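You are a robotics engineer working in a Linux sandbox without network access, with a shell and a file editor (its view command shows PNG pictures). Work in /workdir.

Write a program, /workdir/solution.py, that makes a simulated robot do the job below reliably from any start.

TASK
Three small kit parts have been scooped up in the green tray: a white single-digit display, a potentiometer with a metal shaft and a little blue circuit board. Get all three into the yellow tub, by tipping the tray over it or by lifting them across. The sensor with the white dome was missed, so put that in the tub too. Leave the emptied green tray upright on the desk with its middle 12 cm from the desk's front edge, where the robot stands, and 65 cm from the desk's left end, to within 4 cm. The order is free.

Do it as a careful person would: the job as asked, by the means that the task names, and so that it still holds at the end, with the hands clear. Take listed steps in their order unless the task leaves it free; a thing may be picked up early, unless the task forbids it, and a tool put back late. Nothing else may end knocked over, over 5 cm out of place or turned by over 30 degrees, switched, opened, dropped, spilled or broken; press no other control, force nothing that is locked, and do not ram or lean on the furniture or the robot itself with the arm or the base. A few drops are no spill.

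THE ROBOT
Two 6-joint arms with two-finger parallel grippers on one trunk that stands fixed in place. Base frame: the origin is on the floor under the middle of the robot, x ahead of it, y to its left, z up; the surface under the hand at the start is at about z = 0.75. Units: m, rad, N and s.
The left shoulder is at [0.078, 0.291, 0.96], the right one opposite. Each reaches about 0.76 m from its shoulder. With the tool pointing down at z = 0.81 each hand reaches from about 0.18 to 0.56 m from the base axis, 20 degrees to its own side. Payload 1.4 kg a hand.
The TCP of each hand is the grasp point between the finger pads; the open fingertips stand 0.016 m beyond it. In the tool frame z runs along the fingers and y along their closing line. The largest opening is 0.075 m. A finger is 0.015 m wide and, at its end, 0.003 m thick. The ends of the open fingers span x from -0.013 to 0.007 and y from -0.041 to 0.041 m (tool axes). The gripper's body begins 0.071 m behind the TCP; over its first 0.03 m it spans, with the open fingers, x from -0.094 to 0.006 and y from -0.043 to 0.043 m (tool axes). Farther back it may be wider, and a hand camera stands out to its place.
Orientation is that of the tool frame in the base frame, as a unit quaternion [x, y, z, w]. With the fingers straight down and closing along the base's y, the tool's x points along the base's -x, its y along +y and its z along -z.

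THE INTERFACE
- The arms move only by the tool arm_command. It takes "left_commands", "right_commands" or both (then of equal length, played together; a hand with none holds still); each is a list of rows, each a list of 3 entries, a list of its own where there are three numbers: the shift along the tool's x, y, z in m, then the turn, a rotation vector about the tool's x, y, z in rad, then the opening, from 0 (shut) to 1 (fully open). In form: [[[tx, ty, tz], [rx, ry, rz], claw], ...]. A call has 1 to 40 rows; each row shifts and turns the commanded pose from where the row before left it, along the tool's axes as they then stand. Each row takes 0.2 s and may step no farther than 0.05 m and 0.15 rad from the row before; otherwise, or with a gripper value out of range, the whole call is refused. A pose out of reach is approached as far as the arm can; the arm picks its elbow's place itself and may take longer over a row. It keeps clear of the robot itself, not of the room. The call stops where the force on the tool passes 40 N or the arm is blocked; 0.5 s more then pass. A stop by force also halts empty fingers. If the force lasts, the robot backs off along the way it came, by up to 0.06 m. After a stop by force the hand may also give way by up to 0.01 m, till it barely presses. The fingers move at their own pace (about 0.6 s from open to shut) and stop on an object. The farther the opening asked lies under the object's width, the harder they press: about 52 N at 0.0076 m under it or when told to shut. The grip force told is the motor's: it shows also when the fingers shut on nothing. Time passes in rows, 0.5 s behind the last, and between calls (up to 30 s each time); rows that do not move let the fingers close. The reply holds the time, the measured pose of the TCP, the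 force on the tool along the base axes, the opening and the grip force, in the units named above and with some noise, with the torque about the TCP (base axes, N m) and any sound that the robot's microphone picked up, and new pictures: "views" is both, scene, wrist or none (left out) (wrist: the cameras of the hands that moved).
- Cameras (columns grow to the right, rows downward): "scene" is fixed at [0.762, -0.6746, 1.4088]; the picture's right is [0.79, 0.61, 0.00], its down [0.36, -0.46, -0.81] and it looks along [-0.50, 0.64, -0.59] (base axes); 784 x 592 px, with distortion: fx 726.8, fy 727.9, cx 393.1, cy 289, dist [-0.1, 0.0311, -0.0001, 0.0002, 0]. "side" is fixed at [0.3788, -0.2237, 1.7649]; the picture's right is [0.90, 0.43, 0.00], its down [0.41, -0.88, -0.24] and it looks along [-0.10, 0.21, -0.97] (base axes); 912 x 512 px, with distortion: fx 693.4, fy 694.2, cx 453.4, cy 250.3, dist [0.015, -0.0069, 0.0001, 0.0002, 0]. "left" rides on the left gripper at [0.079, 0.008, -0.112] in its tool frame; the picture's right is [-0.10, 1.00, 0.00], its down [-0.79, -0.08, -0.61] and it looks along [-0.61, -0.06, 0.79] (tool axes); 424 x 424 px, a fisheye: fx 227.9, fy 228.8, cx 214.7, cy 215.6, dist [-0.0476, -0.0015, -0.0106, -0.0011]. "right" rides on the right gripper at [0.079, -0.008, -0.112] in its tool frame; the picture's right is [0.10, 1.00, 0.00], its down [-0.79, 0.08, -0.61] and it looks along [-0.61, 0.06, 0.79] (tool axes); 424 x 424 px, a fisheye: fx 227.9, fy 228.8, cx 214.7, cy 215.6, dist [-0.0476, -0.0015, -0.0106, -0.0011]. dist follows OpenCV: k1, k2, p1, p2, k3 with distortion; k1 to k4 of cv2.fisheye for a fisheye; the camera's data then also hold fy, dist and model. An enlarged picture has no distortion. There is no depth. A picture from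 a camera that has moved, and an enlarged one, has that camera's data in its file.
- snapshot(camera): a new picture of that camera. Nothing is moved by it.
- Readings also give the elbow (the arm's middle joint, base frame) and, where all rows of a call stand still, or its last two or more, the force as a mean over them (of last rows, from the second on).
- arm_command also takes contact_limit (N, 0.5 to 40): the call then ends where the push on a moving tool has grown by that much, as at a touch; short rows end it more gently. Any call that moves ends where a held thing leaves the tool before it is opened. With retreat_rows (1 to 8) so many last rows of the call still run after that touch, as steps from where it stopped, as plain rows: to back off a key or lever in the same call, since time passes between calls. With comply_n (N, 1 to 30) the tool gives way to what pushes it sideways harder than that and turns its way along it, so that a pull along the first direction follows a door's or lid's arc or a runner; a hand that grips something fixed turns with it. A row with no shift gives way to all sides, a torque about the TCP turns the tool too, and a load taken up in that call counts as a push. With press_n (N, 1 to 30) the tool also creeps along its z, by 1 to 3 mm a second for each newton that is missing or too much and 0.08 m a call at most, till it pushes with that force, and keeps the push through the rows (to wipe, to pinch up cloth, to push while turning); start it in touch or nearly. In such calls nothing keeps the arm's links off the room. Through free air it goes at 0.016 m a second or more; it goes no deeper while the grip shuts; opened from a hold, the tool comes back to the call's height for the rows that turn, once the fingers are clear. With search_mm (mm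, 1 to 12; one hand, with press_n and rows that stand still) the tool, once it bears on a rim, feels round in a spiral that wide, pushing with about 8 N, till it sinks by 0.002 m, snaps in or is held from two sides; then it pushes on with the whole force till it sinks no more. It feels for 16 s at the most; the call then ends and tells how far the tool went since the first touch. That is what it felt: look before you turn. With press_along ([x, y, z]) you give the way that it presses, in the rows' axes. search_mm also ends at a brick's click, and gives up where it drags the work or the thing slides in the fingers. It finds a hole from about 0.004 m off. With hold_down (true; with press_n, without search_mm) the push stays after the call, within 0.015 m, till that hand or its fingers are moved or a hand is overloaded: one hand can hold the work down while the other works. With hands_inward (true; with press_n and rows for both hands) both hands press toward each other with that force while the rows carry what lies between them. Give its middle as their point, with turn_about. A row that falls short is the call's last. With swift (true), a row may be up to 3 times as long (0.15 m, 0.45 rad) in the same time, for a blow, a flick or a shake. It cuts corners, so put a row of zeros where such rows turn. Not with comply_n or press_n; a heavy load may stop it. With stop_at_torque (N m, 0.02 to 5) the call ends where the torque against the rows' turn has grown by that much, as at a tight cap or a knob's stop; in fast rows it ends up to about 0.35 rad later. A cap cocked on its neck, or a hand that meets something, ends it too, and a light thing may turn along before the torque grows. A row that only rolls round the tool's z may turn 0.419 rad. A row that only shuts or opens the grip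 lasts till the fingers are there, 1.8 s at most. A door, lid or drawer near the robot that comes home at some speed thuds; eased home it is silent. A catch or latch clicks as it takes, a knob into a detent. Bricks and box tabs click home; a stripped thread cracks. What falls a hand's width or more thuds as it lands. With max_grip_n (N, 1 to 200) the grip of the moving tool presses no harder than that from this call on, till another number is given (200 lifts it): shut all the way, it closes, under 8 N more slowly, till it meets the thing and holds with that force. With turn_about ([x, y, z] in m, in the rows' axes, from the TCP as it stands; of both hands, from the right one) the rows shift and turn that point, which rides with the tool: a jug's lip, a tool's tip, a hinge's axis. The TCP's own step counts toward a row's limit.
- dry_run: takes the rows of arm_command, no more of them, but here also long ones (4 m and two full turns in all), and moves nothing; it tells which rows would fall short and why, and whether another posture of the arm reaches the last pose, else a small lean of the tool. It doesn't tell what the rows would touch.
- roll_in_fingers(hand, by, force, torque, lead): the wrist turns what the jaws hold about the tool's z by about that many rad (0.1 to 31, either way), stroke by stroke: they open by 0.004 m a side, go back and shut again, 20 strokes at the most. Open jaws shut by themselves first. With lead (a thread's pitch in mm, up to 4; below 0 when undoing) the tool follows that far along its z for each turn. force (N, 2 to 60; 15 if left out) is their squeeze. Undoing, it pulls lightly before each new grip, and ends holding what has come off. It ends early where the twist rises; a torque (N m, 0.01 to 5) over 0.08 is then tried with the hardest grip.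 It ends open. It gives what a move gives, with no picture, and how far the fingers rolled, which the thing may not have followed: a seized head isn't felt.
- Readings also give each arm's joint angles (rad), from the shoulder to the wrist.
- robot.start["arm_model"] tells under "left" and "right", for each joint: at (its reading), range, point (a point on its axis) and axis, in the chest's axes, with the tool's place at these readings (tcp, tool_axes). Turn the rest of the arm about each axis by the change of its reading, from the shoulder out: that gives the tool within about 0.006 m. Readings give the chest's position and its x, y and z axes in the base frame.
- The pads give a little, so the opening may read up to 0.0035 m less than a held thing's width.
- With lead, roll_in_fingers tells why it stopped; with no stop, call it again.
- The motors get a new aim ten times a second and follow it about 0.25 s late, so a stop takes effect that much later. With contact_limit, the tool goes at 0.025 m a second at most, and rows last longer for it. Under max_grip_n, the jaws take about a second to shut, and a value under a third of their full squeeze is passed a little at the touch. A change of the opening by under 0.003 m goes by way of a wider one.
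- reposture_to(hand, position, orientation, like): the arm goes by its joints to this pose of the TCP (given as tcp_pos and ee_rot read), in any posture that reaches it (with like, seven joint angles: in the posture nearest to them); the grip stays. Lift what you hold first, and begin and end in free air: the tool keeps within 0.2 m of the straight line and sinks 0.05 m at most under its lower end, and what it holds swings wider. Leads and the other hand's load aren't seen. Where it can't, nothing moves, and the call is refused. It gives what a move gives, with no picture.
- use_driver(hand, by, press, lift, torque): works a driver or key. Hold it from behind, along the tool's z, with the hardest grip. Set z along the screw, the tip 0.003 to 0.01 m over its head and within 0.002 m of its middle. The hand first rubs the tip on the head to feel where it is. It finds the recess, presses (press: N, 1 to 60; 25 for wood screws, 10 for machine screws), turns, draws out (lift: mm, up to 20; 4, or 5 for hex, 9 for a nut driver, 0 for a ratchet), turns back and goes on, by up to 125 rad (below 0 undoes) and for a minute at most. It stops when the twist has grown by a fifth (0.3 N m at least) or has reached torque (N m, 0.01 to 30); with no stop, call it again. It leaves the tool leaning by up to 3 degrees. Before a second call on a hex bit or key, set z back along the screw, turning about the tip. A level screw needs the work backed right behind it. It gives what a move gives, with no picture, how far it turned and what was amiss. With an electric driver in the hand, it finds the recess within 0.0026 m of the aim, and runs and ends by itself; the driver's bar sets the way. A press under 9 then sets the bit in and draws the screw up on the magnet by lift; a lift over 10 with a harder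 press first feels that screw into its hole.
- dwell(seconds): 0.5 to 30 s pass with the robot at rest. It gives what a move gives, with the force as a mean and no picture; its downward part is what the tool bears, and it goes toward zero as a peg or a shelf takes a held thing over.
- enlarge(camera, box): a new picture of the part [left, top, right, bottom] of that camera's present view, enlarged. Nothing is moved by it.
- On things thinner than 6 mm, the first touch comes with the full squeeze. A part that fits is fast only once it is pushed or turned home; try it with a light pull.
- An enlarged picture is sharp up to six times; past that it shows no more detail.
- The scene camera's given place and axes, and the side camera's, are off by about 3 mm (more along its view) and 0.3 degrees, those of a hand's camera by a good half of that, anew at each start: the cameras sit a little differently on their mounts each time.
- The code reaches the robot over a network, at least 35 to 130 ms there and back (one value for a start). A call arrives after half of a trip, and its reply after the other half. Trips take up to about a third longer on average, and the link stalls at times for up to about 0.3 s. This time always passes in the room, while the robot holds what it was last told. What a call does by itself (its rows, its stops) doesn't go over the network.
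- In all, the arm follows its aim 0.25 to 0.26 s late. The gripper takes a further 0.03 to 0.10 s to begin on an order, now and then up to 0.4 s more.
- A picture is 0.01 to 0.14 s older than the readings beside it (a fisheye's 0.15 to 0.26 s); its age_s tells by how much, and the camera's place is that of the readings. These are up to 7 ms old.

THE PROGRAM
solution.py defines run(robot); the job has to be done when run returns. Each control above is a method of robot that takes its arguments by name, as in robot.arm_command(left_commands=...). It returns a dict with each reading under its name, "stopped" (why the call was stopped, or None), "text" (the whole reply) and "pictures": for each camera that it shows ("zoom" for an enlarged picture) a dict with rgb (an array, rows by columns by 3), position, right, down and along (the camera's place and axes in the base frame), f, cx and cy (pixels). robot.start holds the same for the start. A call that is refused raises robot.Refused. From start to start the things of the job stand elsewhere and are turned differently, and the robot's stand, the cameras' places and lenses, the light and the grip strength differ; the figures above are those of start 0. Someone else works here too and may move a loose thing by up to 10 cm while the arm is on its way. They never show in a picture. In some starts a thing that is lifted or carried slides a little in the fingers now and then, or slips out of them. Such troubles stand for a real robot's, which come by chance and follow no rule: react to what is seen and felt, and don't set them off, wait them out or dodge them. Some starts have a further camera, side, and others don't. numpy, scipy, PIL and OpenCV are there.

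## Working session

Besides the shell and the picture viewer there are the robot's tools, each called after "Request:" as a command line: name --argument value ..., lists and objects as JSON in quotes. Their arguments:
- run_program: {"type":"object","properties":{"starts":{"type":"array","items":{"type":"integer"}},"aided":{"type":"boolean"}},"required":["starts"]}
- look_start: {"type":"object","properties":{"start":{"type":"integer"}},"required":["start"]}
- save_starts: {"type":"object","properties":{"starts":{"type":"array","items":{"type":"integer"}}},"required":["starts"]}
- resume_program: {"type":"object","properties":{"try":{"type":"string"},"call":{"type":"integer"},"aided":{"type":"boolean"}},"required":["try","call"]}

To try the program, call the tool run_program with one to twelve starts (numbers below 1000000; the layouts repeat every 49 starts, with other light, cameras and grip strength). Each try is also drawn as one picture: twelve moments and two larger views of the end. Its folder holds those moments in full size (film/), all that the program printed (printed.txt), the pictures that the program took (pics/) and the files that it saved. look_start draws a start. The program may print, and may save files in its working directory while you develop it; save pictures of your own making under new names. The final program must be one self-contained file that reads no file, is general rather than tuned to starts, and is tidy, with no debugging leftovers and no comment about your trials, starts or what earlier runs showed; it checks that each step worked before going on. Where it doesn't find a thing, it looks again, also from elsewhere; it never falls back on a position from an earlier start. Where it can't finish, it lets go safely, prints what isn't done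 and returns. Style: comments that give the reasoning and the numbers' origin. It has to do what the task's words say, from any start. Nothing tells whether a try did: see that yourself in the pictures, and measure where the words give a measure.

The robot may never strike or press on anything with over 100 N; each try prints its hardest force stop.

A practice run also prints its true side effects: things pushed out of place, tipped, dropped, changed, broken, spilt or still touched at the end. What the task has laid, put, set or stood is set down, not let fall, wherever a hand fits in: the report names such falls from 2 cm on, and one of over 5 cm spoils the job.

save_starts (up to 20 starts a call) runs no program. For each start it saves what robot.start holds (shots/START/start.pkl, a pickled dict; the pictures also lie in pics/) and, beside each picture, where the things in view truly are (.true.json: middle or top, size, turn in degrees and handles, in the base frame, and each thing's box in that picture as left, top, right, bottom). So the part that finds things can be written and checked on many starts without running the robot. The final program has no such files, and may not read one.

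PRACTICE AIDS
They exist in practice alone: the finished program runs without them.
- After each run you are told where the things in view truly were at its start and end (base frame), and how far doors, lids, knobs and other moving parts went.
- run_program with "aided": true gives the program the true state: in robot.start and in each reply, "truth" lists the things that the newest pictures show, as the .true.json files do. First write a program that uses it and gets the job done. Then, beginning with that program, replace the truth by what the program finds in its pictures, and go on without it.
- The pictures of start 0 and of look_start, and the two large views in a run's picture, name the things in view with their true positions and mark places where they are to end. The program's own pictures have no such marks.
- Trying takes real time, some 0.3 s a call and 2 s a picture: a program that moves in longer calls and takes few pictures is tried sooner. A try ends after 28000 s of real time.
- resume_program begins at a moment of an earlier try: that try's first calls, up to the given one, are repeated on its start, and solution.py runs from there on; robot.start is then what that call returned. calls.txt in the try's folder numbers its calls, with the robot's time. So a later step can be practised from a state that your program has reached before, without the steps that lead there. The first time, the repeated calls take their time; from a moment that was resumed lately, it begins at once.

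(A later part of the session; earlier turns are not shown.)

```bash
cd /workdir; cat src/c_sensor.py
```

```text
from a_geom import *


# ---------------------------------------------------------------- the sensor

def rectangle(half_x, half_y, z, step=0.003):
    """Points round a level rectangle, and their outward normals."""
    points, normals = [], []
    for sign in (1, -1):
        for x in np.arange(step / 2, half_x, step):
            points += [(x, sign * half_y, z), (-x, sign * half_y, z)]
            normals += [(0, sign, 0)] * 2
        for y in np.arange(step / 2, half_y, step):
            points += [(sign * half_x, y, z), (sign * half_x, -y, z)]
            normals += [(sign, 0, 0)] * 2
    return np.array(points), np.array(normals, float)


def past(eye, points, half, z):
    """Whether the lines of sight to points pass outside a level rectangle at height z."""
    rays = points - eye
    return (abs(points + rays * (z - points[..., 2:]) / rays[..., 2:])[..., :2] > half).any(-1)


class Sensor:
    """The sensor on its feet: a green board that carries a white plinth and the dome. Its
    pose is the middle of the board's top, then its yaw. Two orange trimmers stand out from
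    under the board's side at -x. Sizes are from pictures."""

    BOARD, BORDER = (0.012, 0.016), 0.0004
    PLINTH, PLINTH_TOP = 0.0114, 0.0034
    DOME, DOME_MIDDLE = 0.0112, 0.0027
    FEET, FOOT, STANCE = 0.0101, 0.002, (0.009, 0.0125)
    STANDING = DESK + 0.002 + FEET
    TURNS = degrees(0, 165, 15)
    TRIMMERS = np.stack(grid([-0.0135], np.linspace(-0.006, 0.006, 5), [-0.003, -0.005, -0.007]), -1)
    # It lies among other things, so the open fingers get only the room that their aim needs.
    # A finger that came down beyond a lead beside it would pinch that too.
    PLAY = 0.004, 0.004

    def __init__(self, pose, likeness):
        self.middle, self.yaw, self.likeness = pose[:3], pose[3], likeness

    @property
    def core(self):
        return self.middle + self.DOME_MIDDLE * UP

    @property
    def floor(self):
        return self.middle[2] - self.FEET

    @staticmethod
    def whiteness(view):
        return view.colours.grey * np.clip((view.colours.light - 40) / 30, 0, 1)

    @classmethod
    def score_turns(cls, view, places, reach, yaws):
        """For each place the best score, and the yaw that gives it."""
        scores = np.array([np.concatenate([
            cls.score(view, np.c_[some, np.full(len(some), yaw)], reach)
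            for some in np.array_split(places, len(places) // 1000 + 1)]) for yaw in yaws])
        return scores.max(0), yaws[scores.argmax(0)]

    @classmethod
    def past_top(cls, eye, points):
        """Whether neither dome nor plinth hides points from an eye, all in its own axes."""
        offsets, rays = points - cls.DOME_MIDDLE * UP, unit(points - eye)
        nearest = offsets - rays * np.maximum(dot(offsets, rays), 0)[..., None]
        return ((np.linalg.norm(nearest, axis=-1) > cls.DOME - 2e-4)
                & past(eye, points, cls.PLINTH - 1e-5, cls.PLINTH_TOP))

    @classmethod
    def edges(cls, eye):
        """The edges of board, plinth, dome and feet as eyes see them, in the sensor's own axes.
        Each is (points, the way across toward the darker side, how long each piece looks)."""
        dome = cls.DOME_MIDDLE * UP
        sight = unit(dome - eye)
        level = unit(np.cross(sight, UP))

        def rim(half_x, half_y, z):
            points, normals = rectangle(half_x, half_y, z)
            along = np.cross(np.cross(normals, UP), unit(points - eye))
            across = unit(along * np.sign(dot(along, normals))[..., None])
            return points + 0 * eye, across, cls.past_top(eye, points) * np.linalg.norm(along, axis=-1)

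        angles = degrees(-10, 190, 12.5)[:, None]
        radial = np.cos(angles) * level + np.sin(angles) * np.cross(level, sight)
        skyline = dome + cls.DOME * radial
        x, y, z, side = grid([-1, 1], [-1, 1], [-0.004, -0.0065, -0.009], [-1, 1])
        outward = side[:, None] * level
        feet = np.c_[np.c_[x, y] * cls.STANCE, z] + cls.FOOT * outward
        return [rim(*cls.BOARD, 0.0), rim(cls.PLINTH, cls.PLINTH, cls.PLINTH_TOP),
                (skyline, radial, past(eye, skyline, cls.PLINTH, cls.PLINTH_TOP) & (skyline[..., 2] > cls.PLINTH_TOP)),
                (feet, -outward, past(eye, feet, cls.BOARD, 0.0) & past(eye, feet, cls.BOARD, -0.0016))]

    @classmethod
    def score(cls, view, poses, reach, coloured=True):
        """How well the picture fits each pose, from 0 to 1: outlines that differ from what
        lies `reach` beside them, and if `coloured`, green at the board's ends and a white dome."""
        middles, axes = poses[:, None, :3], rot(poses[:, 3:] * UP)
        eye = (view.position - middles) @ axes

        def seen(image, points):
            return view.sample(image, middles + points @ np.swapaxes(axes, 1, 2))

        def mean(values, weights):
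            return (values * weights).sum(1) / (weights.sum(1) + 1)

        edges = cls.edges(eye)
        board, plinth, dome, feet = (np.tanh(2.5 * (seen(view.colours.shade, points - reach * across)
                                                    - seen(view.colours.shade, points + reach * across)))
                                     for points, across, _ in edges)
        # The plinth's sides and what lies behind the dome may be brighter or darker.
        outlined = mean(np.hstack([board, abs(plinth), abs(dome), feet]), np.hstack([edge[2] for edge in edges]))
        if not coloured:
            return outlined
        ends = np.stack(grid([-0.009, -0.006, -0.003, 0.003, 0.006, 0.009], [-0.0137, 0.0137], [0]), -1)
        green = mean(seen(np.clip(-view.colours.red / 0.3, 0, 1), ends), cls.past_top(eye, ends))
        radial = edges[2][1]
        face = cls.DOME_MIDDLE * UP + np.hstack([0.004 * radial[:, ::4], 0.008 * radial[:, 2:-2:2]])
        return seen(cls.whiteness(view), face).mean(1) * (0.6 * outlined + 0.4 * green)

    def sharpened(self, view):
        """The sensor with its edges fitted to a fraction of a pixel, or None. Its distance
        shows only in its size: 0.1 mm on each side makes 1.5 mm."""
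        axes, sight = rot(self.yaw * UP), unit(self.middle - view.position)
        edges = self.edges((view.position - self.middle)[None, None] @ axes)
        points, across, lengths = (np.concatenate([piece[0] for piece in field]) for field in zip(*edges))
        kinds = np.repeat(np.arange(4), [edge[2].size for edge in edges])
        points[kinds == 0, :2] *= 1 - self.BORDER / 2 / np.array(self.BOARD)
        shown = lengths > 0
        normals = across[shown] @ axes.T
        outline = Outline(view, self.middle, points[shown] @ axes.T, normals, np.cross(normals, sight),
                          [0.03, 0.03, 0.1, 0.02, 0.02, 0.02])
        # In red light the green is dark, so the board's white border is a bright line.
        light = ndimage.gaussian_filter(np.sqrt(np.float32(view.rgb[..., 0])), 0.7)
        # A fit at a wrong distance can match one flank, but never both.
        level = unit(np.cross(sight, UP))
        flanks = [lengths[shown] * abs(normals @ level) * (side * outline.arms @ level > 0) for side in (1, -1)]
        best_share, best = 0.3, None
        for farther in (0.0, 0.006, -0.006, 0.012, -0.012):
            outline.motion = np.r_[0, 0, 0, farther * sight]
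            for reach in (0.0012, 0.0008, 0.0005, 0.0003):
                at = partial(outline.profiles, light, reach)
                step, line = at(-0.00012) - at(0.00012), at(0.0) - (at(-0.00035) + at(0.00035)) / 2
                strength = np.nan_to_num(np.choose(kinds[shown, None], [line, step, abs(step), step]))
                matched = (outline.snap(strength, reach, 0.25) < 0.0001) * np.tanh(strength.max(1))
            whole, left, right = (matched @ weights / (weights.sum() + 1e-9)
                                  for weights in (lengths[shown], *flanks))
            share = np.sqrt(whole * min(left, right))
            if share > best_share:
                best_share, best = share, Sensor(np.r_[self.middle + outline.motion[3:],
                                                       self.yaw + outline.motion[2]], share)
        return best

    def tracked(self, view):
        """The sensor within a few millimetres of this place, or None. Between the fingers it
        lies in their shade, so only its outline counts."""
        sight = unit(self.middle - view.position)
        level = unit(np.cross(sight, UP))
        spread, pose = np.c_[[level, np.cross(level, sight)], [0, 0]], np.r_[self.middle, self.yaw]
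        for reach, scale in ((0.0007, 0.002), (0.00035, 0.0004)):
            pose, likeness = climb(lambda poses: self.score(view, poses, reach, False), pose, scale * spread, 3)
        return Sensor(pose, likeness).sharpened(view)

    def orient(self, view, expected):
        """Outlines leave a half turn open. The trimmers make their side redder by 0.3 or
        more, unless it is turned away; in doubt the yaw stays near the expected one."""
        self.yaw = expected + wrap(self.yaw - expected, np.pi)
        offsets = self.TRIMMERS @ rot(self.yaw * UP).T
        here, opposite = (np.median(view.sample(view.colours.red, self.middle + offsets * [side, side, 1]))
                          for side in (1, -1))
        if here - opposite + 0.5 * unit(view.position - self.middle) @ heading(self.yaw) < -0.1:
            self.yaw += np.pi

    @property
    def cloud(self):
        """Points on the board, the trimmers, the feet, the plinth and the dome."""
        turn, rise = grid(degrees(0, 337.5, 22.5), np.radians([10, 25, 45, 70]))
        dome = self.DOME * (heading(turn) * np.cos(rise)[:, None] + UP * np.sin(rise)[:, None])
        points = np.vstack([rectangle(*self.BOARD, 0.0)[0], self.TRIMMERS,
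                            rectangle(0.010, 0.013, -0.006, 0.006)[0],
                            rectangle(0.010, 0.013, -self.FEET, 0.012)[0],
                            rectangle(self.PLINTH, self.PLINTH, self.PLINTH_TOP)[0],
                            dome + self.DOME_MIDDLE * UP])
        return self.middle + points @ rot(self.yaw * UP).T


def fit_sensor(view, near, radius, yaw=None):
    """The sensor's best pose within `radius` of a place, from an enlarged picture. If its
    yaw is given, that and its distance are kept, and only its direction is measured."""
    sight = unit(near - view.position)
    level = unit(np.cross(sight, UP))
    directions = np.array([level, np.cross(level, sight), sight])
    steps = np.arange(-radius, radius + 1e-6, 0.002)
    places = near + np.stack(grid(steps, steps, [0.0]), -1) @ directions
    places = places[view.sample(Sensor.whiteness(view), places + 0.008 * UP) > 0.3]
    if not len(places):
        return Sensor(np.r_[near, 0], 0.0)
    free = yaw is None
    scores, yaws = Sensor.score_turns(view, places, 0.0015, Sensor.TURNS if free else np.array([yaw]))
    spread = np.diag([0.0, 0.0, 0.0, 0.1 * free])
    spread[:3, :3] = [[0.001], [0.001], [0.006 * free]] * directions
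    fits = []
    for start in np.argsort(-scores)[:3]:
        pose = np.r_[places[start], yaws[start]]
        for reach, scale in ((0.0007, 1.0), (0.00035, 0.4)):
            pose, likeness = climb(lambda poses: Sensor.score(view, poses, reach), pose, scale * spread, 4)
        fits.append(Sensor(pose, likeness))
    return max(fits, key=lambda fit: fit.likeness)


def sensor_candidates(view, count):
    """Places in a whole picture that may hold the sensor, the likeliest first."""
    points = WORKSPACE.at(Sensor.STANDING)
    white = view.sample(Sensor.whiteness(view), points + 0.008 * UP)
    # The dome is white all over, and what lies round it is not.
    spots = (cv2.blur(white, (3, 3)) > 0.6) & (cv2.blur(white, (15, 15)) < 0.8)
    scores = np.zeros_like(white)
    if spots.any():
        scores[spots] = Sensor.score_turns(view, points[spots], 0.002, Sensor.TURNS)[0]
    return [np.r_[place, Sensor.STANDING] for _, place in WORKSPACE.peaks(scores, 0.025, count)]
```

```bash
cd /workdir; cat src/d_plan.py
```

```text
from b_arm import *
from c_desk import *
from c_sensor import *


# ---------------------------------------------------------------- keeping clear

PAD = np.array([-0.002, 0.0, 0.009])


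def hand_shape(side):
    """Points on a shut hand in tool axes, each with the share of the half opening by which
    it moves along y and the room that it should have."""
    points = []
    for z in np.r_[0.0145:-0.026:-0.004, -0.030:-0.061:-0.0075]:
        edge, thickness = np.interp(z, STATIONS, SLANTED_EDGE), np.interp(z, STATIONS, THICKNESS)
        for x in np.linspace(edge, 0.006, int((0.006 - edge) / 0.009) + 2):
            points += [(x, finger * y, z, finger) for finger in (1, -1) for y in (0, thickness)]
    # Nothing else may stand between the fingers either.
    points += [(x, 0, 0.0145, share) for x in (-0.005, 0.005) for share in np.linspace(-0.75, 0.75, 7)]
    x, y, z = grid(np.linspace(-0.094, 0.006, 8), np.linspace(-0.043, 0.043, 6), [-0.065, -0.1])
    points += list(zip(x, y, z, 0 * x))
    # The camera is a cube of 20 mm on a rod, 8 mm to the hand's own side.
    points += [(x, 0, -0.117, 0) for x in np.arange(0.02, 0.08, 0.01)]
    cube = np.stack(grid(*[[-0.01, 0.0, 0.01]] * 3), -1) @ rot([0, np.radians(37.6), 0])
    points += [(*point, 0) for point in cube + [0.085, 0.008 * side, -0.121]]
    points = np.array(points)
    # A wrong angle counts for more the farther a point is from the fingertips.
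    room = np.interp(np.linalg.norm(points[:, :3] - PAD, axis=1), [0.0, 0.06], [0.004, 0.007])
    return points[:, :3], points[:, 3], room


HANDS = {'left': hand_shape(1), 'right': hand_shape(-1)}


def tips_below(axes, opening):
    """How far the lowest corner of the fingertips lies under the TCP."""
    up = axes[..., 2, :]
    return (0.006 * abs(up[..., 0]) + (opening / 2 + 0.003) * abs(up[..., 1])
            - 0.0145 * up[..., 2])


def crowding(arm, obstacles, places, axes, openings, load=None):
    """For each pose, how much room (m) the hand and its load lack."""
    shape, shares, room = HANDS[arm.side]
    shape = np.tile(shape, (len(places), 1, 1))
    shape[..., 1] += np.multiply.outer(np.broadcast_to(openings, len(places)) / 2, shares)
    if load is not None:
        shape = np.concatenate([shape, np.tile(load, (len(places), 1, 1))], 1)
        room = np.r_[room, np.full(len(load), 0.006)]
    points, as_read = (at[:, None] + shape @ np.swapaxes(turned, 1, 2) for at, turned in (
        (places, axes), arm.chain.forward(arm.solve(places, axes))))
    # Going by its own readings, the robot will not bring a hand within 10 to 14 mm of itself.
    gap = np.minimum(robot_distance(as_read) - 0.008, points[..., 2] - DESK + 0.002)
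    low = points[..., 2] < DESK + TUB.height + 0.015
    for obstacle in obstacles:
        gap[low] = np.minimum(gap[low], obstacle.distance(points[low]))
    lack = np.maximum(room - gap, 0)
    # The sum tells a wall that cuts through the hand from one that only grazes it.
    return lack.max(1) + 0.03 * lack.sum(1)


def cheapest(costs, usable, extra):
    """The usable candidate with the least sum of its cost and a dearer `extra` cost,
    as (index, sum). Candidates that cannot win any more are not worked out."""
    order = np.flatnonzero(usable)[np.argsort(costs[usable])]
    best, least = None, np.inf
    for first in range(0, min(len(order), 6000), 150):
        batch = order[first:first + 150]
        if costs[batch[0]] >= least:
            break
        totals = costs[batch] + extra(batch)
        if totals.min() < least:
            best, least = batch[totals.argmin()], totals.min()
    return best, least


def travel(arm, obstacles, place, axes, load=None, speed=0.18, lifts=(0, 0.03, 0.06, 0.1, 0.16)):
    """Go to a pose by the lowest way that has room."""
    start = arm.poses(arm.joints)
    best, least = None, np.inf
    for lift in lifts:
        height = min(start[0][2], place[2]) + lift
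        stops = [arm.joints]
        stops += [arm.solve(np.r_[at[:2], height], turned)
                  for at, turned in (start, (place, axes)) if at[2] < height]
        stops.append(arm.solve(place, axes))
        path = np.vstack([arm.way(first, last) for first, last in zip(stops, stops[1:])])
        lack = crowding(arm, obstacles, *arm.poses(path), max(arm.width, arm.opening), load)
        excess = lack.max() - max(lack[0], lack[-1])
        if excess < least:
            best, least = path, excess
        if excess < 0.0005:
            break
    if least > 0.012:
        raise Trouble(f'the {arm.side} hand has no clear way')
    arm.follow(best, speed)
    arm.anchor()
    if np.linalg.norm(arm.pose[0] - arm.poses(best[-1])[0]) > 0.03:
        raise Trouble(f'the {arm.side} hand did not get where it was sent')


# ---------------------------------------------------------------- choosing poses

# Costs have no unit: 1 is a slight drawback, such as a millimetre of missing room.
Plan = namedtuple('Plan', 'cost place axes opening')
NO_PLAN = Plan(np.inf, None, None, None)
# The fingers run in to a grasp over the first length, and wait the second above its start.
RUN_IN, HOVER = 0.018, 0.028
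# A load is lifted this far: 2 cm clear of the tub, the highest thing near.
CARRY = TUB.height + 0.02


def shunned(axes, shun):
    """The cost of trying again along closing lines that have failed."""
    return sum(3 * (abs(axes[..., 1] @ failed) > np.cos(np.radians(12))) for failed in shun)


def plan_look(arm, obstacles, point, distance):
    """A pose from which the camera looks steeply down on a point, past the fingers."""
    yaw, tilt, aside, ahead = grid(degrees(-90, 90, 10), degrees(-21, 72, 3),
                                   [0.04, 0.02, 0.0, -0.02], distance + np.array([0, 0.03, 0.07]))
    axes = tool_axes(arm.bearing(point) + yaw, tilt)
    target = np.stack([aside, 0 * aside, ahead], -1)
    places = point - dot(axes, target[:, None])
    sight = dot(axes, (target - arm.eye.position)[:, None])
    slant = np.arccos(-sight[:, 2] / np.linalg.norm(sight, axis=1))
    around = point + 0.04 * heading(degrees(0, 345, 15))
    hidden = 1 - past_beam((point - sight)[:, None], around).mean(1)
    costs = (10 * abs(slant - 0.2) + 8 * abs(yaw) + abs(tilt) + 50 * (0.04 - aside)
             + 20 * (ahead - distance) + 50 * hidden)
    usable = arm.reaches(places, axes) & (places[:, 2] > DESK + 0.075)
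    best, cost = cheapest(costs, usable, lambda k: 1000 * crowding(
        arm, obstacles, places[k] - 0.015 * UP, axes[k], arm.FULL_OPENING))
    return NO_PLAN if best is None else Plan(cost, places[best], axes[best], arm.FULL_OPENING)


def plan_lookout(arm, front, points):
    """A high pose over the desk's front edge from which the camera sees two points."""
    bearing, span, height, turn, tilt = grid(degrees(-30, 80, 10), np.linspace(0.2, 0.55, 8),
                                             np.linspace(1.05, 1.2, 4), degrees(-45, 45, 15),
                                             degrees(-20, 20, 10))
    axes = tool_axes(front.inward + turn, tilt)
    places = arm.chain.base * [1, 1, 0] + span[:, None] * heading(bearing) + height[:, None] * UP
    sights = (points - places[:, None]) @ axes - arm.eye.position
    ahead, aside, down = np.moveaxis(sights * [-1, 1, 1], -1, 0)
    behind_fingers = (ahead > 0.45 * down) & (abs(aside) < 0.4 * down)
    near_border = np.maximum(np.arccos(unit(sights) @ arm.eye.axes[2]) - 0.8, 0)
    # High up and as far from one point as from the other, a wrong place matters least.
    costs = (10 * abs(np.diff(np.log(dot(sights, sights)))[:, 0]) - 10 * height + abs(tilt) + abs(turn)
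             + 10 * abs((places - front.point) @ heading(front.inward) - 0.15)
             + (5 * behind_fingers + 30 * near_border).sum(1))
    best = np.where(arm.spare(places, axes) > 0.2, costs, np.inf).argmin()
    # Shut, the fingers hide the least.
    return Plan(costs[best], places[best], axes[best], 0.004)


def best_plan(arm, obstacles, propose, axes, steps, load=None):
    """The cheapest plan that `propose` makes of a row of numbers. Each third of the grid
    with these `axes` gives its best row, which is then improved by about the given steps."""
    def lack(plans, k=slice(None)):
        return 1000 * crowding(arm, obstacles, plans.place[k], plans.axes[k], plans.opening[k], load)

    def score(rows):
        plans = propose(*rows.T)
        return -plans.cost - lack(plans)

    starts = []
    for rows in np.array_split(np.stack(grid(*axes), -1), 3):
        plans = propose(*rows.T)
        index, cost = cheapest(plans.cost, np.isfinite(plans.cost), partial(lack, plans))
        if index is not None:
            starts.append((cost, rows[index]))
    best = NO_PLAN
    for cost, row in sorted(starts, key=lambda start: start[0]):
        # Climbing seldom takes more than two thirds off a cost.
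        if cost < 3 * best.cost - 3:
            row, value = climb(score, row, np.diag(steps), rounds=8, count=200)
            if -value < best.cost:
                best = Plan(-value, *(field[0] for field in propose(*row[:, None])[1:]))
    return best


def plan_grasp(arm, obstacles, thing, shun=(), like=None):
    """A pinch across a small thing: if possible not along a closing line in `shun`, and
    with the tool's axes much `like` the given ones."""
    middle = thing.core
    narrowest = np.ptp(thing.cloud @ heading(degrees(0, 178, 2)).T, axis=0).min()

    def propose(yaw, tilt, roll, ahead, play, clear):
        # The play on either side and the tips' height cover the errors of sight and of aim.
        play, clear = np.clip(play, *thing.PLAY), np.clip(clear, 0.0, 0.002)
        axes = tool_axes(arm.bearing(middle) + yaw, tilt, roll)
        closing = axes[..., 1]
        low, high = (edge((thing.cloud - middle) @ closing.T, 0) for edge in (np.min, np.max))
        openings = np.minimum(high - low + 2 * play, arm.FULL_OPENING)
        forward = unit(np.cross(closing, UP))
        upward = np.cross(forward, closing)
        places = middle + closing * (low + high)[:, None] / 2 + forward * ahead[:, None] - axes @ PAD
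        sunk = thing.floor + clear + tips_below(axes, openings) - places[:, 2]
        places += upward * (sunk / upward[:, 2])[:, None]
        slope = np.degrees(abs(np.arcsin(closing[:, 2])))
        askew = np.degrees(abs(wrap(np.arctan2(closing[:, 1], closing[:, 0]) - thing.yaw, np.pi / 2)))
        # Pads that do not reach some way past the thing's middle squeeze it away; under their
        # straight edge it is drawn nearer instead, so that edge needs 3 mm less.
        x, _, z = np.einsum('ni,nij->jn', middle - places, axes)
        cover = np.min([STATIONS[-1] - z, 0.009 - x, 0.75 * (x - np.interp(z, STATIONS, SLANTED_EDGE))], 0)
        # Pads hold best on flat sides and with a level closing line; the less they reach past
        # a thing, the less they can meet; at 15 degrees of lean their wedge stands upright.
        costs = (250 * (high - low - narrowest) + 0.12 * askew + 0.2 * slope
                 + 1e6 * np.maximum(0.0055 - cover, 0) ** 2 + 1000 * (thing.PLAY[1] - play + 0.002 - clear)
                 + 150 * abs(ahead + 0.008) + 3 * abs(tilt - np.radians(15)) + 0.7 * abs(yaw)
                 + shunned(axes, shun))
        if like is not None:
            costs += 15 * np.linalg.norm(axes - like, axis=(1, 2))
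        # The farthest things can only be had with the elbow at its limit.
        spare = arm.spare(places, axes)
        costs += np.where(spare > 0.025, 8 * np.maximum(0.25 - spare, 0), np.inf)
        return Plan(costs, places, axes, openings)

    return best_plan(arm, obstacles, propose,
                     (degrees(-105, 105, 7.5), degrees(0, 63, 3), degrees(-40, 40, 10),
                      [-0.007, -0.002, 0.003], [0.006], [0.002]), [0.06, 0.04, 0.06, 0.002, 0.001, 0.001])


def plan_release(arm, obstacles, tub, load, opening, taken=(), shun=()):
    """A pose that holds the load (points in tool axes) just over the tub's floor, away
    from the spots that are `taken` and, if possible, from the closing lines in `shun`."""
    # Where things lie already, the load stays a little higher, so as not to press on them.
    least_gap = 0.012 if taken else 0.007

    def propose(yaw, tilt, lean, along, across, gap):
        gap, facing = np.clip(gap, least_gap, 0.03), arm.bearing(tub.middle) + yaw
        axes = rot(lean[:, None] * heading(facing)) @ tool_axes(facing, tilt)
        spots = tub.middle + heading(facing) * along[:, None] + heading(facing + np.pi / 2) * across[:, None]
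        places = spots - axes @ load.mean(0)
        below = np.maximum(-(axes[:, 2] @ load.T).min(1), tips_below(axes, opening))
        places[:, 2] = DESK + WALL + gap + below
        # From 2 cm on, a thing is dropped rather than set down.
        costs = (3 * abs(tilt - np.radians(15)) + 0.7 * abs(yaw) + 5 * abs(lean) + 200 * (gap - least_gap)
                 + 800 * np.maximum(gap - 0.016, 0) + shunned(axes, shun))
        for spot in taken or [tub.middle]:
            costs += 100 * np.maximum(0.025 - np.linalg.norm(spots - spot, axis=1), 0)
        usable = arm.reaches(places, axes) & arm.reaches(places + CARRY * UP, axes)
        # The fingers are made wider than they are, to keep them well off the walls.
        return Plan(np.where(usable, costs, np.inf), places, axes, np.full(len(yaw), opening + 0.004))

    plan = best_plan(arm, [*obstacles, Hollow(tub)], propose,
                     (degrees(-105, 105, 10), degrees(-10, 50, 10), degrees(-15, 15, 15),
                      [-0.016, -0.008, 0.0, 0.01], [-0.008, 0.0, 0.008], [0.014]),
                     [0.1, 0.08, 0.08, 0.004, 0.004, 0.003], load)
    return plan._replace(opening=opening)


def plan_nearer(arm, obstacles, grasp, middle):
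    """The nearest pose, as high and as steep as a grasp, that stands the thing with this
    middle on bare wood, well within reach and with 4 cm of room round it."""
    def propose(span, swing, twist):
        turns = rot((swing + twist)[:, None] * UP)
        spots = arm.chain.base * [1, 1, 0] + span[:, None] * heading(arm.bearing(middle) + swing) + middle[2] * UP
        places, axes = spots + turns @ (grasp.place - middle), turns @ grasp.axes
        costs = 20 * np.linalg.norm(spots - middle, axis=1) + 10 * abs(swing) + abs(twist)
        usable = (0.35 < span) & (span < 0.6) & arm.reaches(places, axes) & arm.reaches(places + HOVER * UP, axes)
        return Plan(np.where(usable, costs, np.inf), places, axes, np.full(len(span), grasp.opening))

    room = np.vstack([middle + radius * heading(degrees(0, 345, 15)) for radius in (0.012, 0.023, 0.034)])
    return best_plan(arm, obstacles, propose, (np.linspace(0.36, 0.58, 12), degrees(-40, 40, 4), degrees(-30, 30, 15)),
                     [0.01, 0.03, 0.1], (room - 0.005 * UP - grasp.place) @ grasp.axes)


def plan_shift(arm, obstacles, contents, tray, goal):
    """Where to pinch a wall of the tray and where to set it down, as two plans."""
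    opening = 0.020
    wall, slide, flip, tilt, turn, goal_x, goal_y = grid(
        np.arange(4), [-0.025, 0.0, 0.025], [0, np.pi], degrees(0, 54, 3), degrees(-30, 30, 15),
        [-0.012, 0.0, 0.012], [-0.012, 0.0, 0.012])
    normal = tray.yaw + wall * np.pi / 2
    yaw = normal + np.pi / 2 + flip
    grips = (heading(normal) * (tray.half[wall % 2] - WALL / 2)[:, None]
             + heading(normal + np.pi / 2) * slide[:, None])
    axes, end_axes = tool_axes(yaw, tilt), tool_axes(yaw + turn, tilt)
    places = tray.middle + grips - axes @ PAD
    # The tips go 15 mm down the 22 mm of the wall's inside.
    places[:, 2] = tray.middle[2] - 0.015 + tips_below(axes, opening)
    goals = np.stack([goal[0] + goal_x, goal[1] + goal_y, 0 * turn + tray.middle[2]], -1)
    ends = goals + dot(rot(turn[:, None] * UP), (places - tray.middle)[:, None])
    costs = (3 * abs(tilt - np.radians(15)) + 4 * abs(turn) + 60 * abs(slide) + (wall % 2 == 0)
             + 300 * np.hypot(goal_x, goal_y) + 0.7 * abs(wrap(yaw - arm.bearing(tray.middle))))
    usable = np.all([arm.reaches(at + lift * UP, turned) for lift in (0, RUN_IN + HOVER)
                     for at, turned in ((places, axes), (ends, end_axes))], 0)
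    rim = tray.rim()[0] - tray.middle

    def lack(k):
        outline = goals[k, None] + rim @ np.swapaxes(rot(turn[k, None] * UP), 1, 2) - 0.015 * UP
        gap = np.min([obstacle.distance(outline).min(1) for obstacle in obstacles], 0)
        return (1000 * crowding(arm, obstacles + contents, places[k], axes[k], opening)
                + 1000 * crowding(arm, obstacles, ends[k], end_axes[k], opening)
                + 300 * np.maximum(0.02 - gap, 0))

    best, cost = cheapest(costs, usable, lack)
    if best is None:
        return NO_PLAN, NO_PLAN
    return (Plan(cost, places[best], axes[best], opening),
            Plan(cost, ends[best], end_axes[best], opening))
```

```bash
cd /workdir; sed -n 1,340p src/f_job.py
```

```text
from d_plan import *


# ---------------------------------------------------------------- knowing the room

# Where a search starts if nothing speaks for another place.
AHEAD = np.array([0.3, 0.0, DESK])


class Bench:
    """The two arms, and what their pictures and the fixed cameras have shown."""

    def __init__(self, robot):
        self.robot = robot
        self.arms = [Arm(robot, 'left'), Arm(robot, 'right')]
        pictures = robot.start['pictures']
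        # The camera that looks down most steeply comes first.
        self.cameras = sorted(set(pictures) - {'left', 'right'}, key=lambda name: pictures[name]['along'][2])
        self.fixed, self.bins, self.surveyed, self.ground = {}, {}, {}, Ground()
        self.unseen = False

    def clutter(self, around=None):
        cells = WORKSPACE.at(DESK)
        free = np.zeros(cells.shape[:2], bool)
        for known in self.bins.values():
            free |= known.outside(cells) < 0.008
        return self.ground.heaps(free, around)

    def obstacles(self, around=None):
        return [*self.clutter(around), *self.bins.values()]

    def park(self, arm):
        """Beside its own shoulder a hand is clear of the other arm and of the cameras."""
        bearing = arm.outward * np.radians(50)
        place = arm.chain.base * [1, 1, 0] + 0.25 * heading(bearing) + 0.96 * UP
        at, axes = arm.pose
        if arm.span(at) < 0.22 and at[2] > 0.85:
            # Folded so tightly, the hand would sweep its camera through the shoulder.
            arm.glide(at + 0.08 * heading(arm.bearing(at)) + 0.04 * UP, axes, speed=0.12)
        if np.linalg.norm(at - place) > 0.03:
            travel(arm, self.obstacles(), place, tool_axes(bearing, np.radians(20)))

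    def use(self, arm):
        """Give one arm the room, and learn its errors if they are not known yet."""
        for other in self.arms:
            if other is not arm:
                self.park(other)
        if arm.sightings:
            return arm
        self.survey()
        arm.fingers(arm.FULL_OPENING)
        arm.check_eye()
        views = []
        # A far bin, seen at a slant, could mislead; but the tray's larger rim tells more.
        awkward = {kind: plan_look(arm, self.obstacles(), known.middle, 0.09).cost + 3 * (kind is TUB)
                   for kind, known in self.bins.items()}
        for kind in sorted((TRAY, TUB), key=lambda kind: awkward.get(kind, np.inf)):
            # Either bin will do, should the other be too far from this arm.
            with suppress(Trouble):
                self.inspect(arm, kind)
                views.append(arm.look())
        # A bin that was moved a little meanwhile would have been put down to the arm's error.
        if not (self.survey() and arm.sightings):
            arm.error, arm.sightings = np.zeros(9), []
            raise Trouble(f'the {arm.side} hand could not take its bearings from tray and tub')
        for view in views:
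            self.ground.add(view)
        return arm

    def look_from_above(self, arm, point, distance=0.09):
        plan = plan_look(arm, self.obstacles(), point, distance)
        if plan.place is None:
            raise Trouble(f'the {arm.side} hand cannot get over what it is to look at')
        if arm.opening:
            arm.opening = plan.opening
        travel(arm, self.obstacles(), plan.place, plan.axes)

    def enlarge(self, name, point, radius):
        return take_picture(self.robot, name, self.fixed[name].box_around(point, radius))

    def sweep(self, arm, near):
        """Whole pictures from a hand, over those six places within its reach that are
        nearest to a point. Each picture shows 0.2 m round its place, so they overlap."""
        x, y, z = grid([0.28, 0.44, 0.6], [-0.12, 0.06, 0.25, 0.45], [DESK])
        places = np.c_[x, arm.outward * y, z]
        for place in places[np.argsort(np.linalg.norm(places - near, axis=1))[:6]]:
            self.look_from_above(arm, place, 0.2)
            yield arm.look()

    def vantages(self, near):
        """Whole pictures from ever more places, each with its camera's name and the means
        to enlarge it."""
        self.survey()
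        for name, view in self.fixed.items():
            yield name, view, partial(self.enlarge, name)
        for arm in sorted(self.arms, key=lambda arm: arm.span(near)):
            for view in self.sweep(self.use(arm), near):
                yield arm.side, view, arm.look

    def survey(self):
        """With the arms out of the way, find tray and tub from the fixed cameras. Tells
        whether they stand as they did the last time."""
        for arm in self.arms:
            self.park(arm)
        self.fixed = {name: take_picture(self.robot, name) for name in self.cameras}
        last, self.surveyed = self.surveyed, {}
        for kind in (TRAY, TUB):
            best = 0.3
            for name, view in self.fixed.items():
                guess = find_bin(view, kind)
                if guess:
                    zoom = self.enlarge(name, guess.middle, kind.length / 2 + 0.04)
                    turn, shift, share = fit_rim(zoom, guess, level=True)
                    if share > best:
                        best, self.surveyed[kind] = share, Bin(kind, guess.middle + shift, guess.yaw + turn[2])
                if best > 0.7:
                    break
        self.bins.update(self.surveyed)
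        return all(np.linalg.norm(found.middle - last.get(kind, found).middle) < 0.008
                   for kind, found in self.surveyed.items())

    def search(self, arm, kind):
        """Find a bin that is not where it was, or that the fixed cameras did not show."""
        def views():
            yield arm.look()
            yield from (take_picture(self.robot, name) for name in self.cameras)
            yield from self.sweep(arm, self.bins[kind].middle if kind in self.bins else AHEAD)

        found = next(filter(None, (find_bin(view, kind) for view in views())), None)
        if not found:
            raise Trouble(f'the {kind.name} is out of sight')
        self.bins[kind] = found

    def inspect(self, arm, kind):
        """Look closely at a bin. Gives the picture, in which the bin shows at its known place."""
        for attempt in range(4):
            if attempt or kind not in self.bins:
                self.search(arm, kind)
            self.look_from_above(arm, self.bins[kind].middle)
            view = arm.look(self.bins[kind].middle, kind.length / 2 + 0.04)
            guess = find_bin(view, kind)
            if not guess:
                continue
            turned, shift, share = fit_rim(view, guess, level=False)
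            # It takes most of the rim to tell a tilt of the hand from a shift of the bin.
            if share > (0.7 if arm.sightings else 0.5):
                self.calibrate(arm, view, kind, guess.middle + shift, rot(turned) @ guess.axes)
                return view
            if arm.sightings and (found := refined(view, guess, 0.3)):
                self.bins[kind] = found
                return view
        raise Trouble(f'the {kind.name} was not seen from close by')

    def calibrate(self, arm, view, kind, middle, axes):
        """Learn both the arm's error and a bin's place from how its rim seems to lie."""
        known, yaw = self.bins[kind], np.arctan2(axes[1, 0], axes[0, 0])
        twist = wrap(known.yaw - yaw, kind.period)
        # A difference within the arm's likely error is put down to the arm, a larger one
        # to the bin having been moved. Its height and its level rim hold either way.
        slack = 1.0 if arm.sightings else 3.0
        unmoved = (not known.rough and np.linalg.norm(middle - known.middle) < 0.014 * slack
                   and abs(twist) < np.radians(4) * slack)
        true = Bin(kind, known.middle, yaw + twist) if unmoved else Bin(kind, middle, yaw)
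        place, tool = arm.pose
        righting = true.axes @ axes.T
        doubt = np.array([0.008, 0.008, 0.02, 0.004, 0.004, 0.001])
        if not unmoved:
            doubt[2:5] = 1.0
        arm.learn(righting, true.middle + righting @ (place - middle) - place, doubt)
        change = arm.pose[1] @ tool.T
        long_side = change @ axes[:, 0]
        found = Bin(kind, arm.pose[0] + change @ (middle - place), np.arctan2(long_side[1], long_side[0]))
        view.move(found.axes @ axes.T, found.middle - middle, middle)
        self.bins[kind] = found

    def glance(self, arm, kind):
        """A bin as it shows from where the hand is, or None."""
        known = self.bins[kind]
        view = arm.look(known.middle, kind.length / 2 + 0.04)
        # Fingers and beam hide much of the rim, so a fifth has to do at the known place.
        return refined(view, known, 0.2) or refined(view, find_bin(view, kind), 0.4)

    def confirm(self, arm, kind, plan):
        """Check that a bin has not been moved while the hand came. Gives the plan, moved
        along by what small difference there is, or None if the bin needs a new look."""
        known, found = self.bins[kind], self.glance(arm, kind)
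        # If that new look has just been had, the rim cannot be seen from here at all.
        hidden, self.unseen = self.unseen, not found
        if not found:
            return plan if hidden else None
        self.bins[kind] = found
        twist = wrap(found.yaw - known.yaw, kind.period)
        if np.linalg.norm(found.middle - known.middle) + kind.length / 2 * abs(twist) > 0.012:
            return None
        turn = rot(twist * UP)
        return plan._replace(place=found.middle + turn @ (plan.place - known.middle), axes=turn @ plan.axes)

    def lookout(self, arm, front, expected):
        """Go between the tray and where the desk's end is expected. Gives the means to take
        pictures there, or None. Their camera is turned until the tray shows in its known
        place, so the hand's own tilt drops out."""
        tray = self.bins[TRAY]
        plan = plan_lookout(arm, front, np.array([tray.middle, front.at(0.08, expected)]))
        arm.opening = plan.opening
        travel(arm, self.obstacles(), plan.place, plan.axes)
        eye = arm.look()
        seen = find_bin(eye, TRAY)
        if not seen:
            return None
        turn = np.cross(*unit(np.array([seen.middle, tray.middle]) - eye.position))

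        def look(*around):
            view = arm.look(*around)
            view.move(rot(turn), np.zeros(3), view.position)
            return view

        return look if np.linalg.norm(turn) < np.radians(3) else None


# ---------------------------------------------------------------- the job

FROM_FRONT, FROM_LEFT, PARTS = 0.12, 0.65, 3
# Seen at a slant from the hand, the desk's end shows about this much nearer than it is.
HIDDEN_END = 0.010
# Shut jaws that read less than this hold none of the small things.
EMPTY = 0.003
# What a hand has taken, 'part' or 'sensor', its points in tool axes and the grasp that took it.
Load = namedtuple('Load', 'arm points grasp what')


def apart(places, others):
    return [place for place in places if all(np.linalg.norm(place - other) > 0.02 for other in others)]


class Job(Bench):
    def __init__(self, robot):
        super().__init__(robot)
        self.goal = self.sensor = self.parts = self.carrier = None
        self.load = self.let_go = None
        # By 'part' and 'sensor': how many are in the tub, and where one may have gone astray.
        self.done, self.lost_at = Counter(), {}
        self.filled, self.spots, self.shun = 0.0, [], []
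        self.not_sensor, self.not_stray = [], []
        self.before = {}
        self.shaken, self.checked, self.tries = False, False, Counter()

    def begin(self):
        self.survey()
        for view in self.fixed.values():
            self.ground.add(view)
            self.ground.add_box(view)
        self.before = {name: Ground.lay_out(view, self.bins.values()) for name, view in self.fixed.items()}

    # The tray

    def find_goal(self):
        """Measure the tray's goal from the desk's edges; two pictures must agree on the end."""
        arm = self.use(self.arms[0])

        def front_in(views):
            # Chance lines, such as the side of a thing on the desk, are under 0.25 m long.
            edges = [find_front(view, self.bins[TRAY]) for view in views]
            return max((edge for edge in edges if edge.length > 0.3),
                       key=lambda edge: edge.length, default=None)

        front, goals = front_in(self.fixed.values()), []
        for expected in FROM_LEFT + np.array([0.05, -0.1, 0.2, -0.25, 0.0]):
            square_on = Edge(0.0, np.r_[self.bins[TRAY].middle[:2] - [0.2, 0], DESK], 0.0)
            look = self.lookout(arm, front or square_on, expected)
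            view = look and look()
            front = front or (view and front_in([view]))
            end = view and front and find_end(view, front, 0.15, 1.2, 0.018)
            if not end:
                self.inspect(arm, TRAY)
                continue
            # Only an enlarged picture tells the end from the skirting, 2 cm beyond it in the view.
            end = find_end(look(front.at(0.1, end), 0.13), front, end - 0.06, end + 0.06, 0.009) or end
            goal = front.at(FROM_FRONT, end + HIDDEN_END - FROM_LEFT)
            for other in goals:
                if np.linalg.norm(goal - other) < 0.025:
                    if not self.survey():
                        raise Trouble('a bin was moved while the desk was measured from it')
                    self.goal = (goal + other) / 2
                    return
            goals.append(goal)
        raise Trouble("the desk's edges were not seen")

    def tray_off(self):
        return np.linalg.norm((self.bins[TRAY].middle - self.goal)[:2])

    def hover(self, arm, plan, obstacles):
        """Wait over the start of the run-in. From there on shoulder and elbow each keep
        turning one way, which makes their friction foreseeable."""
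        arm.opening = plan.opening
        travel(arm, obstacles, plan.place - RUN_IN * plan.axes[:, 2] + HOVER * UP, plan.axes)

    def approach(self, arm, plan, start=None):
        """Come in two stages, so that the hand is in line before it is among things; unless
        told otherwise it runs in along its fingers. Tells how far short it stayed."""
        start = plan.place - RUN_IN * plan.axes[:, 2] if start is None else start
        for _ in range(3):
            arm.glide(start, plan.axes)
            arm.anchor()
            off = arm.settle(start, plan.axes)
            arm.anchor()
            if off < 0.005:
                break
            arm.rise(start[2] + HOVER)
        else:
            raise Trouble(f'the {arm.side} hand did not come into line')
        arm.glide(plan.place, plan.axes, speed=0.03)
        # More than friction explains, and it has met something: then it must not push on.
        short = np.linalg.norm(arm.pose[0] - plan.place)
        if short > 0.003 + 0.014 * arm.span(plan.place):
            return short
        return arm.settle(plan.place, plan.axes)

    def shift_tray(self):
        """Pinch a wall and carry the tray to its goal, just clear of the desk."""
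        def plans(arm):
            return plan_shift(arm, [*self.clutter(), self.bins[TUB]], self.parts or [],
                              self.bins[TRAY], self.goal)

        arm = self.use(min(self.arms, key=lambda arm: plans(arm)[0].cost + 8 * arm.span(self.goal)))
        self.parts = parts_in_tray(self.inspect(arm, TRAY), self.bins[TRAY])
        pinch, end = plans(arm)
        if pinch.place is None:
            raise Trouble('the tray is out of reach')
        self.hover(arm, pinch, self.obstacles())
        pinch, tray = self.confirm(arm, TRAY, pinch), self.bins[TRAY]
        if not pinch:
            return
        if self.approach(arm, pinch) > 0.007:
            raise Trouble("the fingers did not get over the tray's wall")
        if not 0.0004 < arm.fingers(0.0, max_grip_n=35) < 0.005:
            raise Trouble("the fingers do not hold the tray's wall")
        self.ground.bare |= tray.outside(WORKSPACE.at(DESK)) < 0
        rim = tray.rim()[0][::3]
        load = (np.vstack([rim, rim - 0.016 * UP]) - pinch.place) @ pinch.axes
        arm.glide(pinch.place + 0.008 * UP, pinch.axes, speed=0.03)
```

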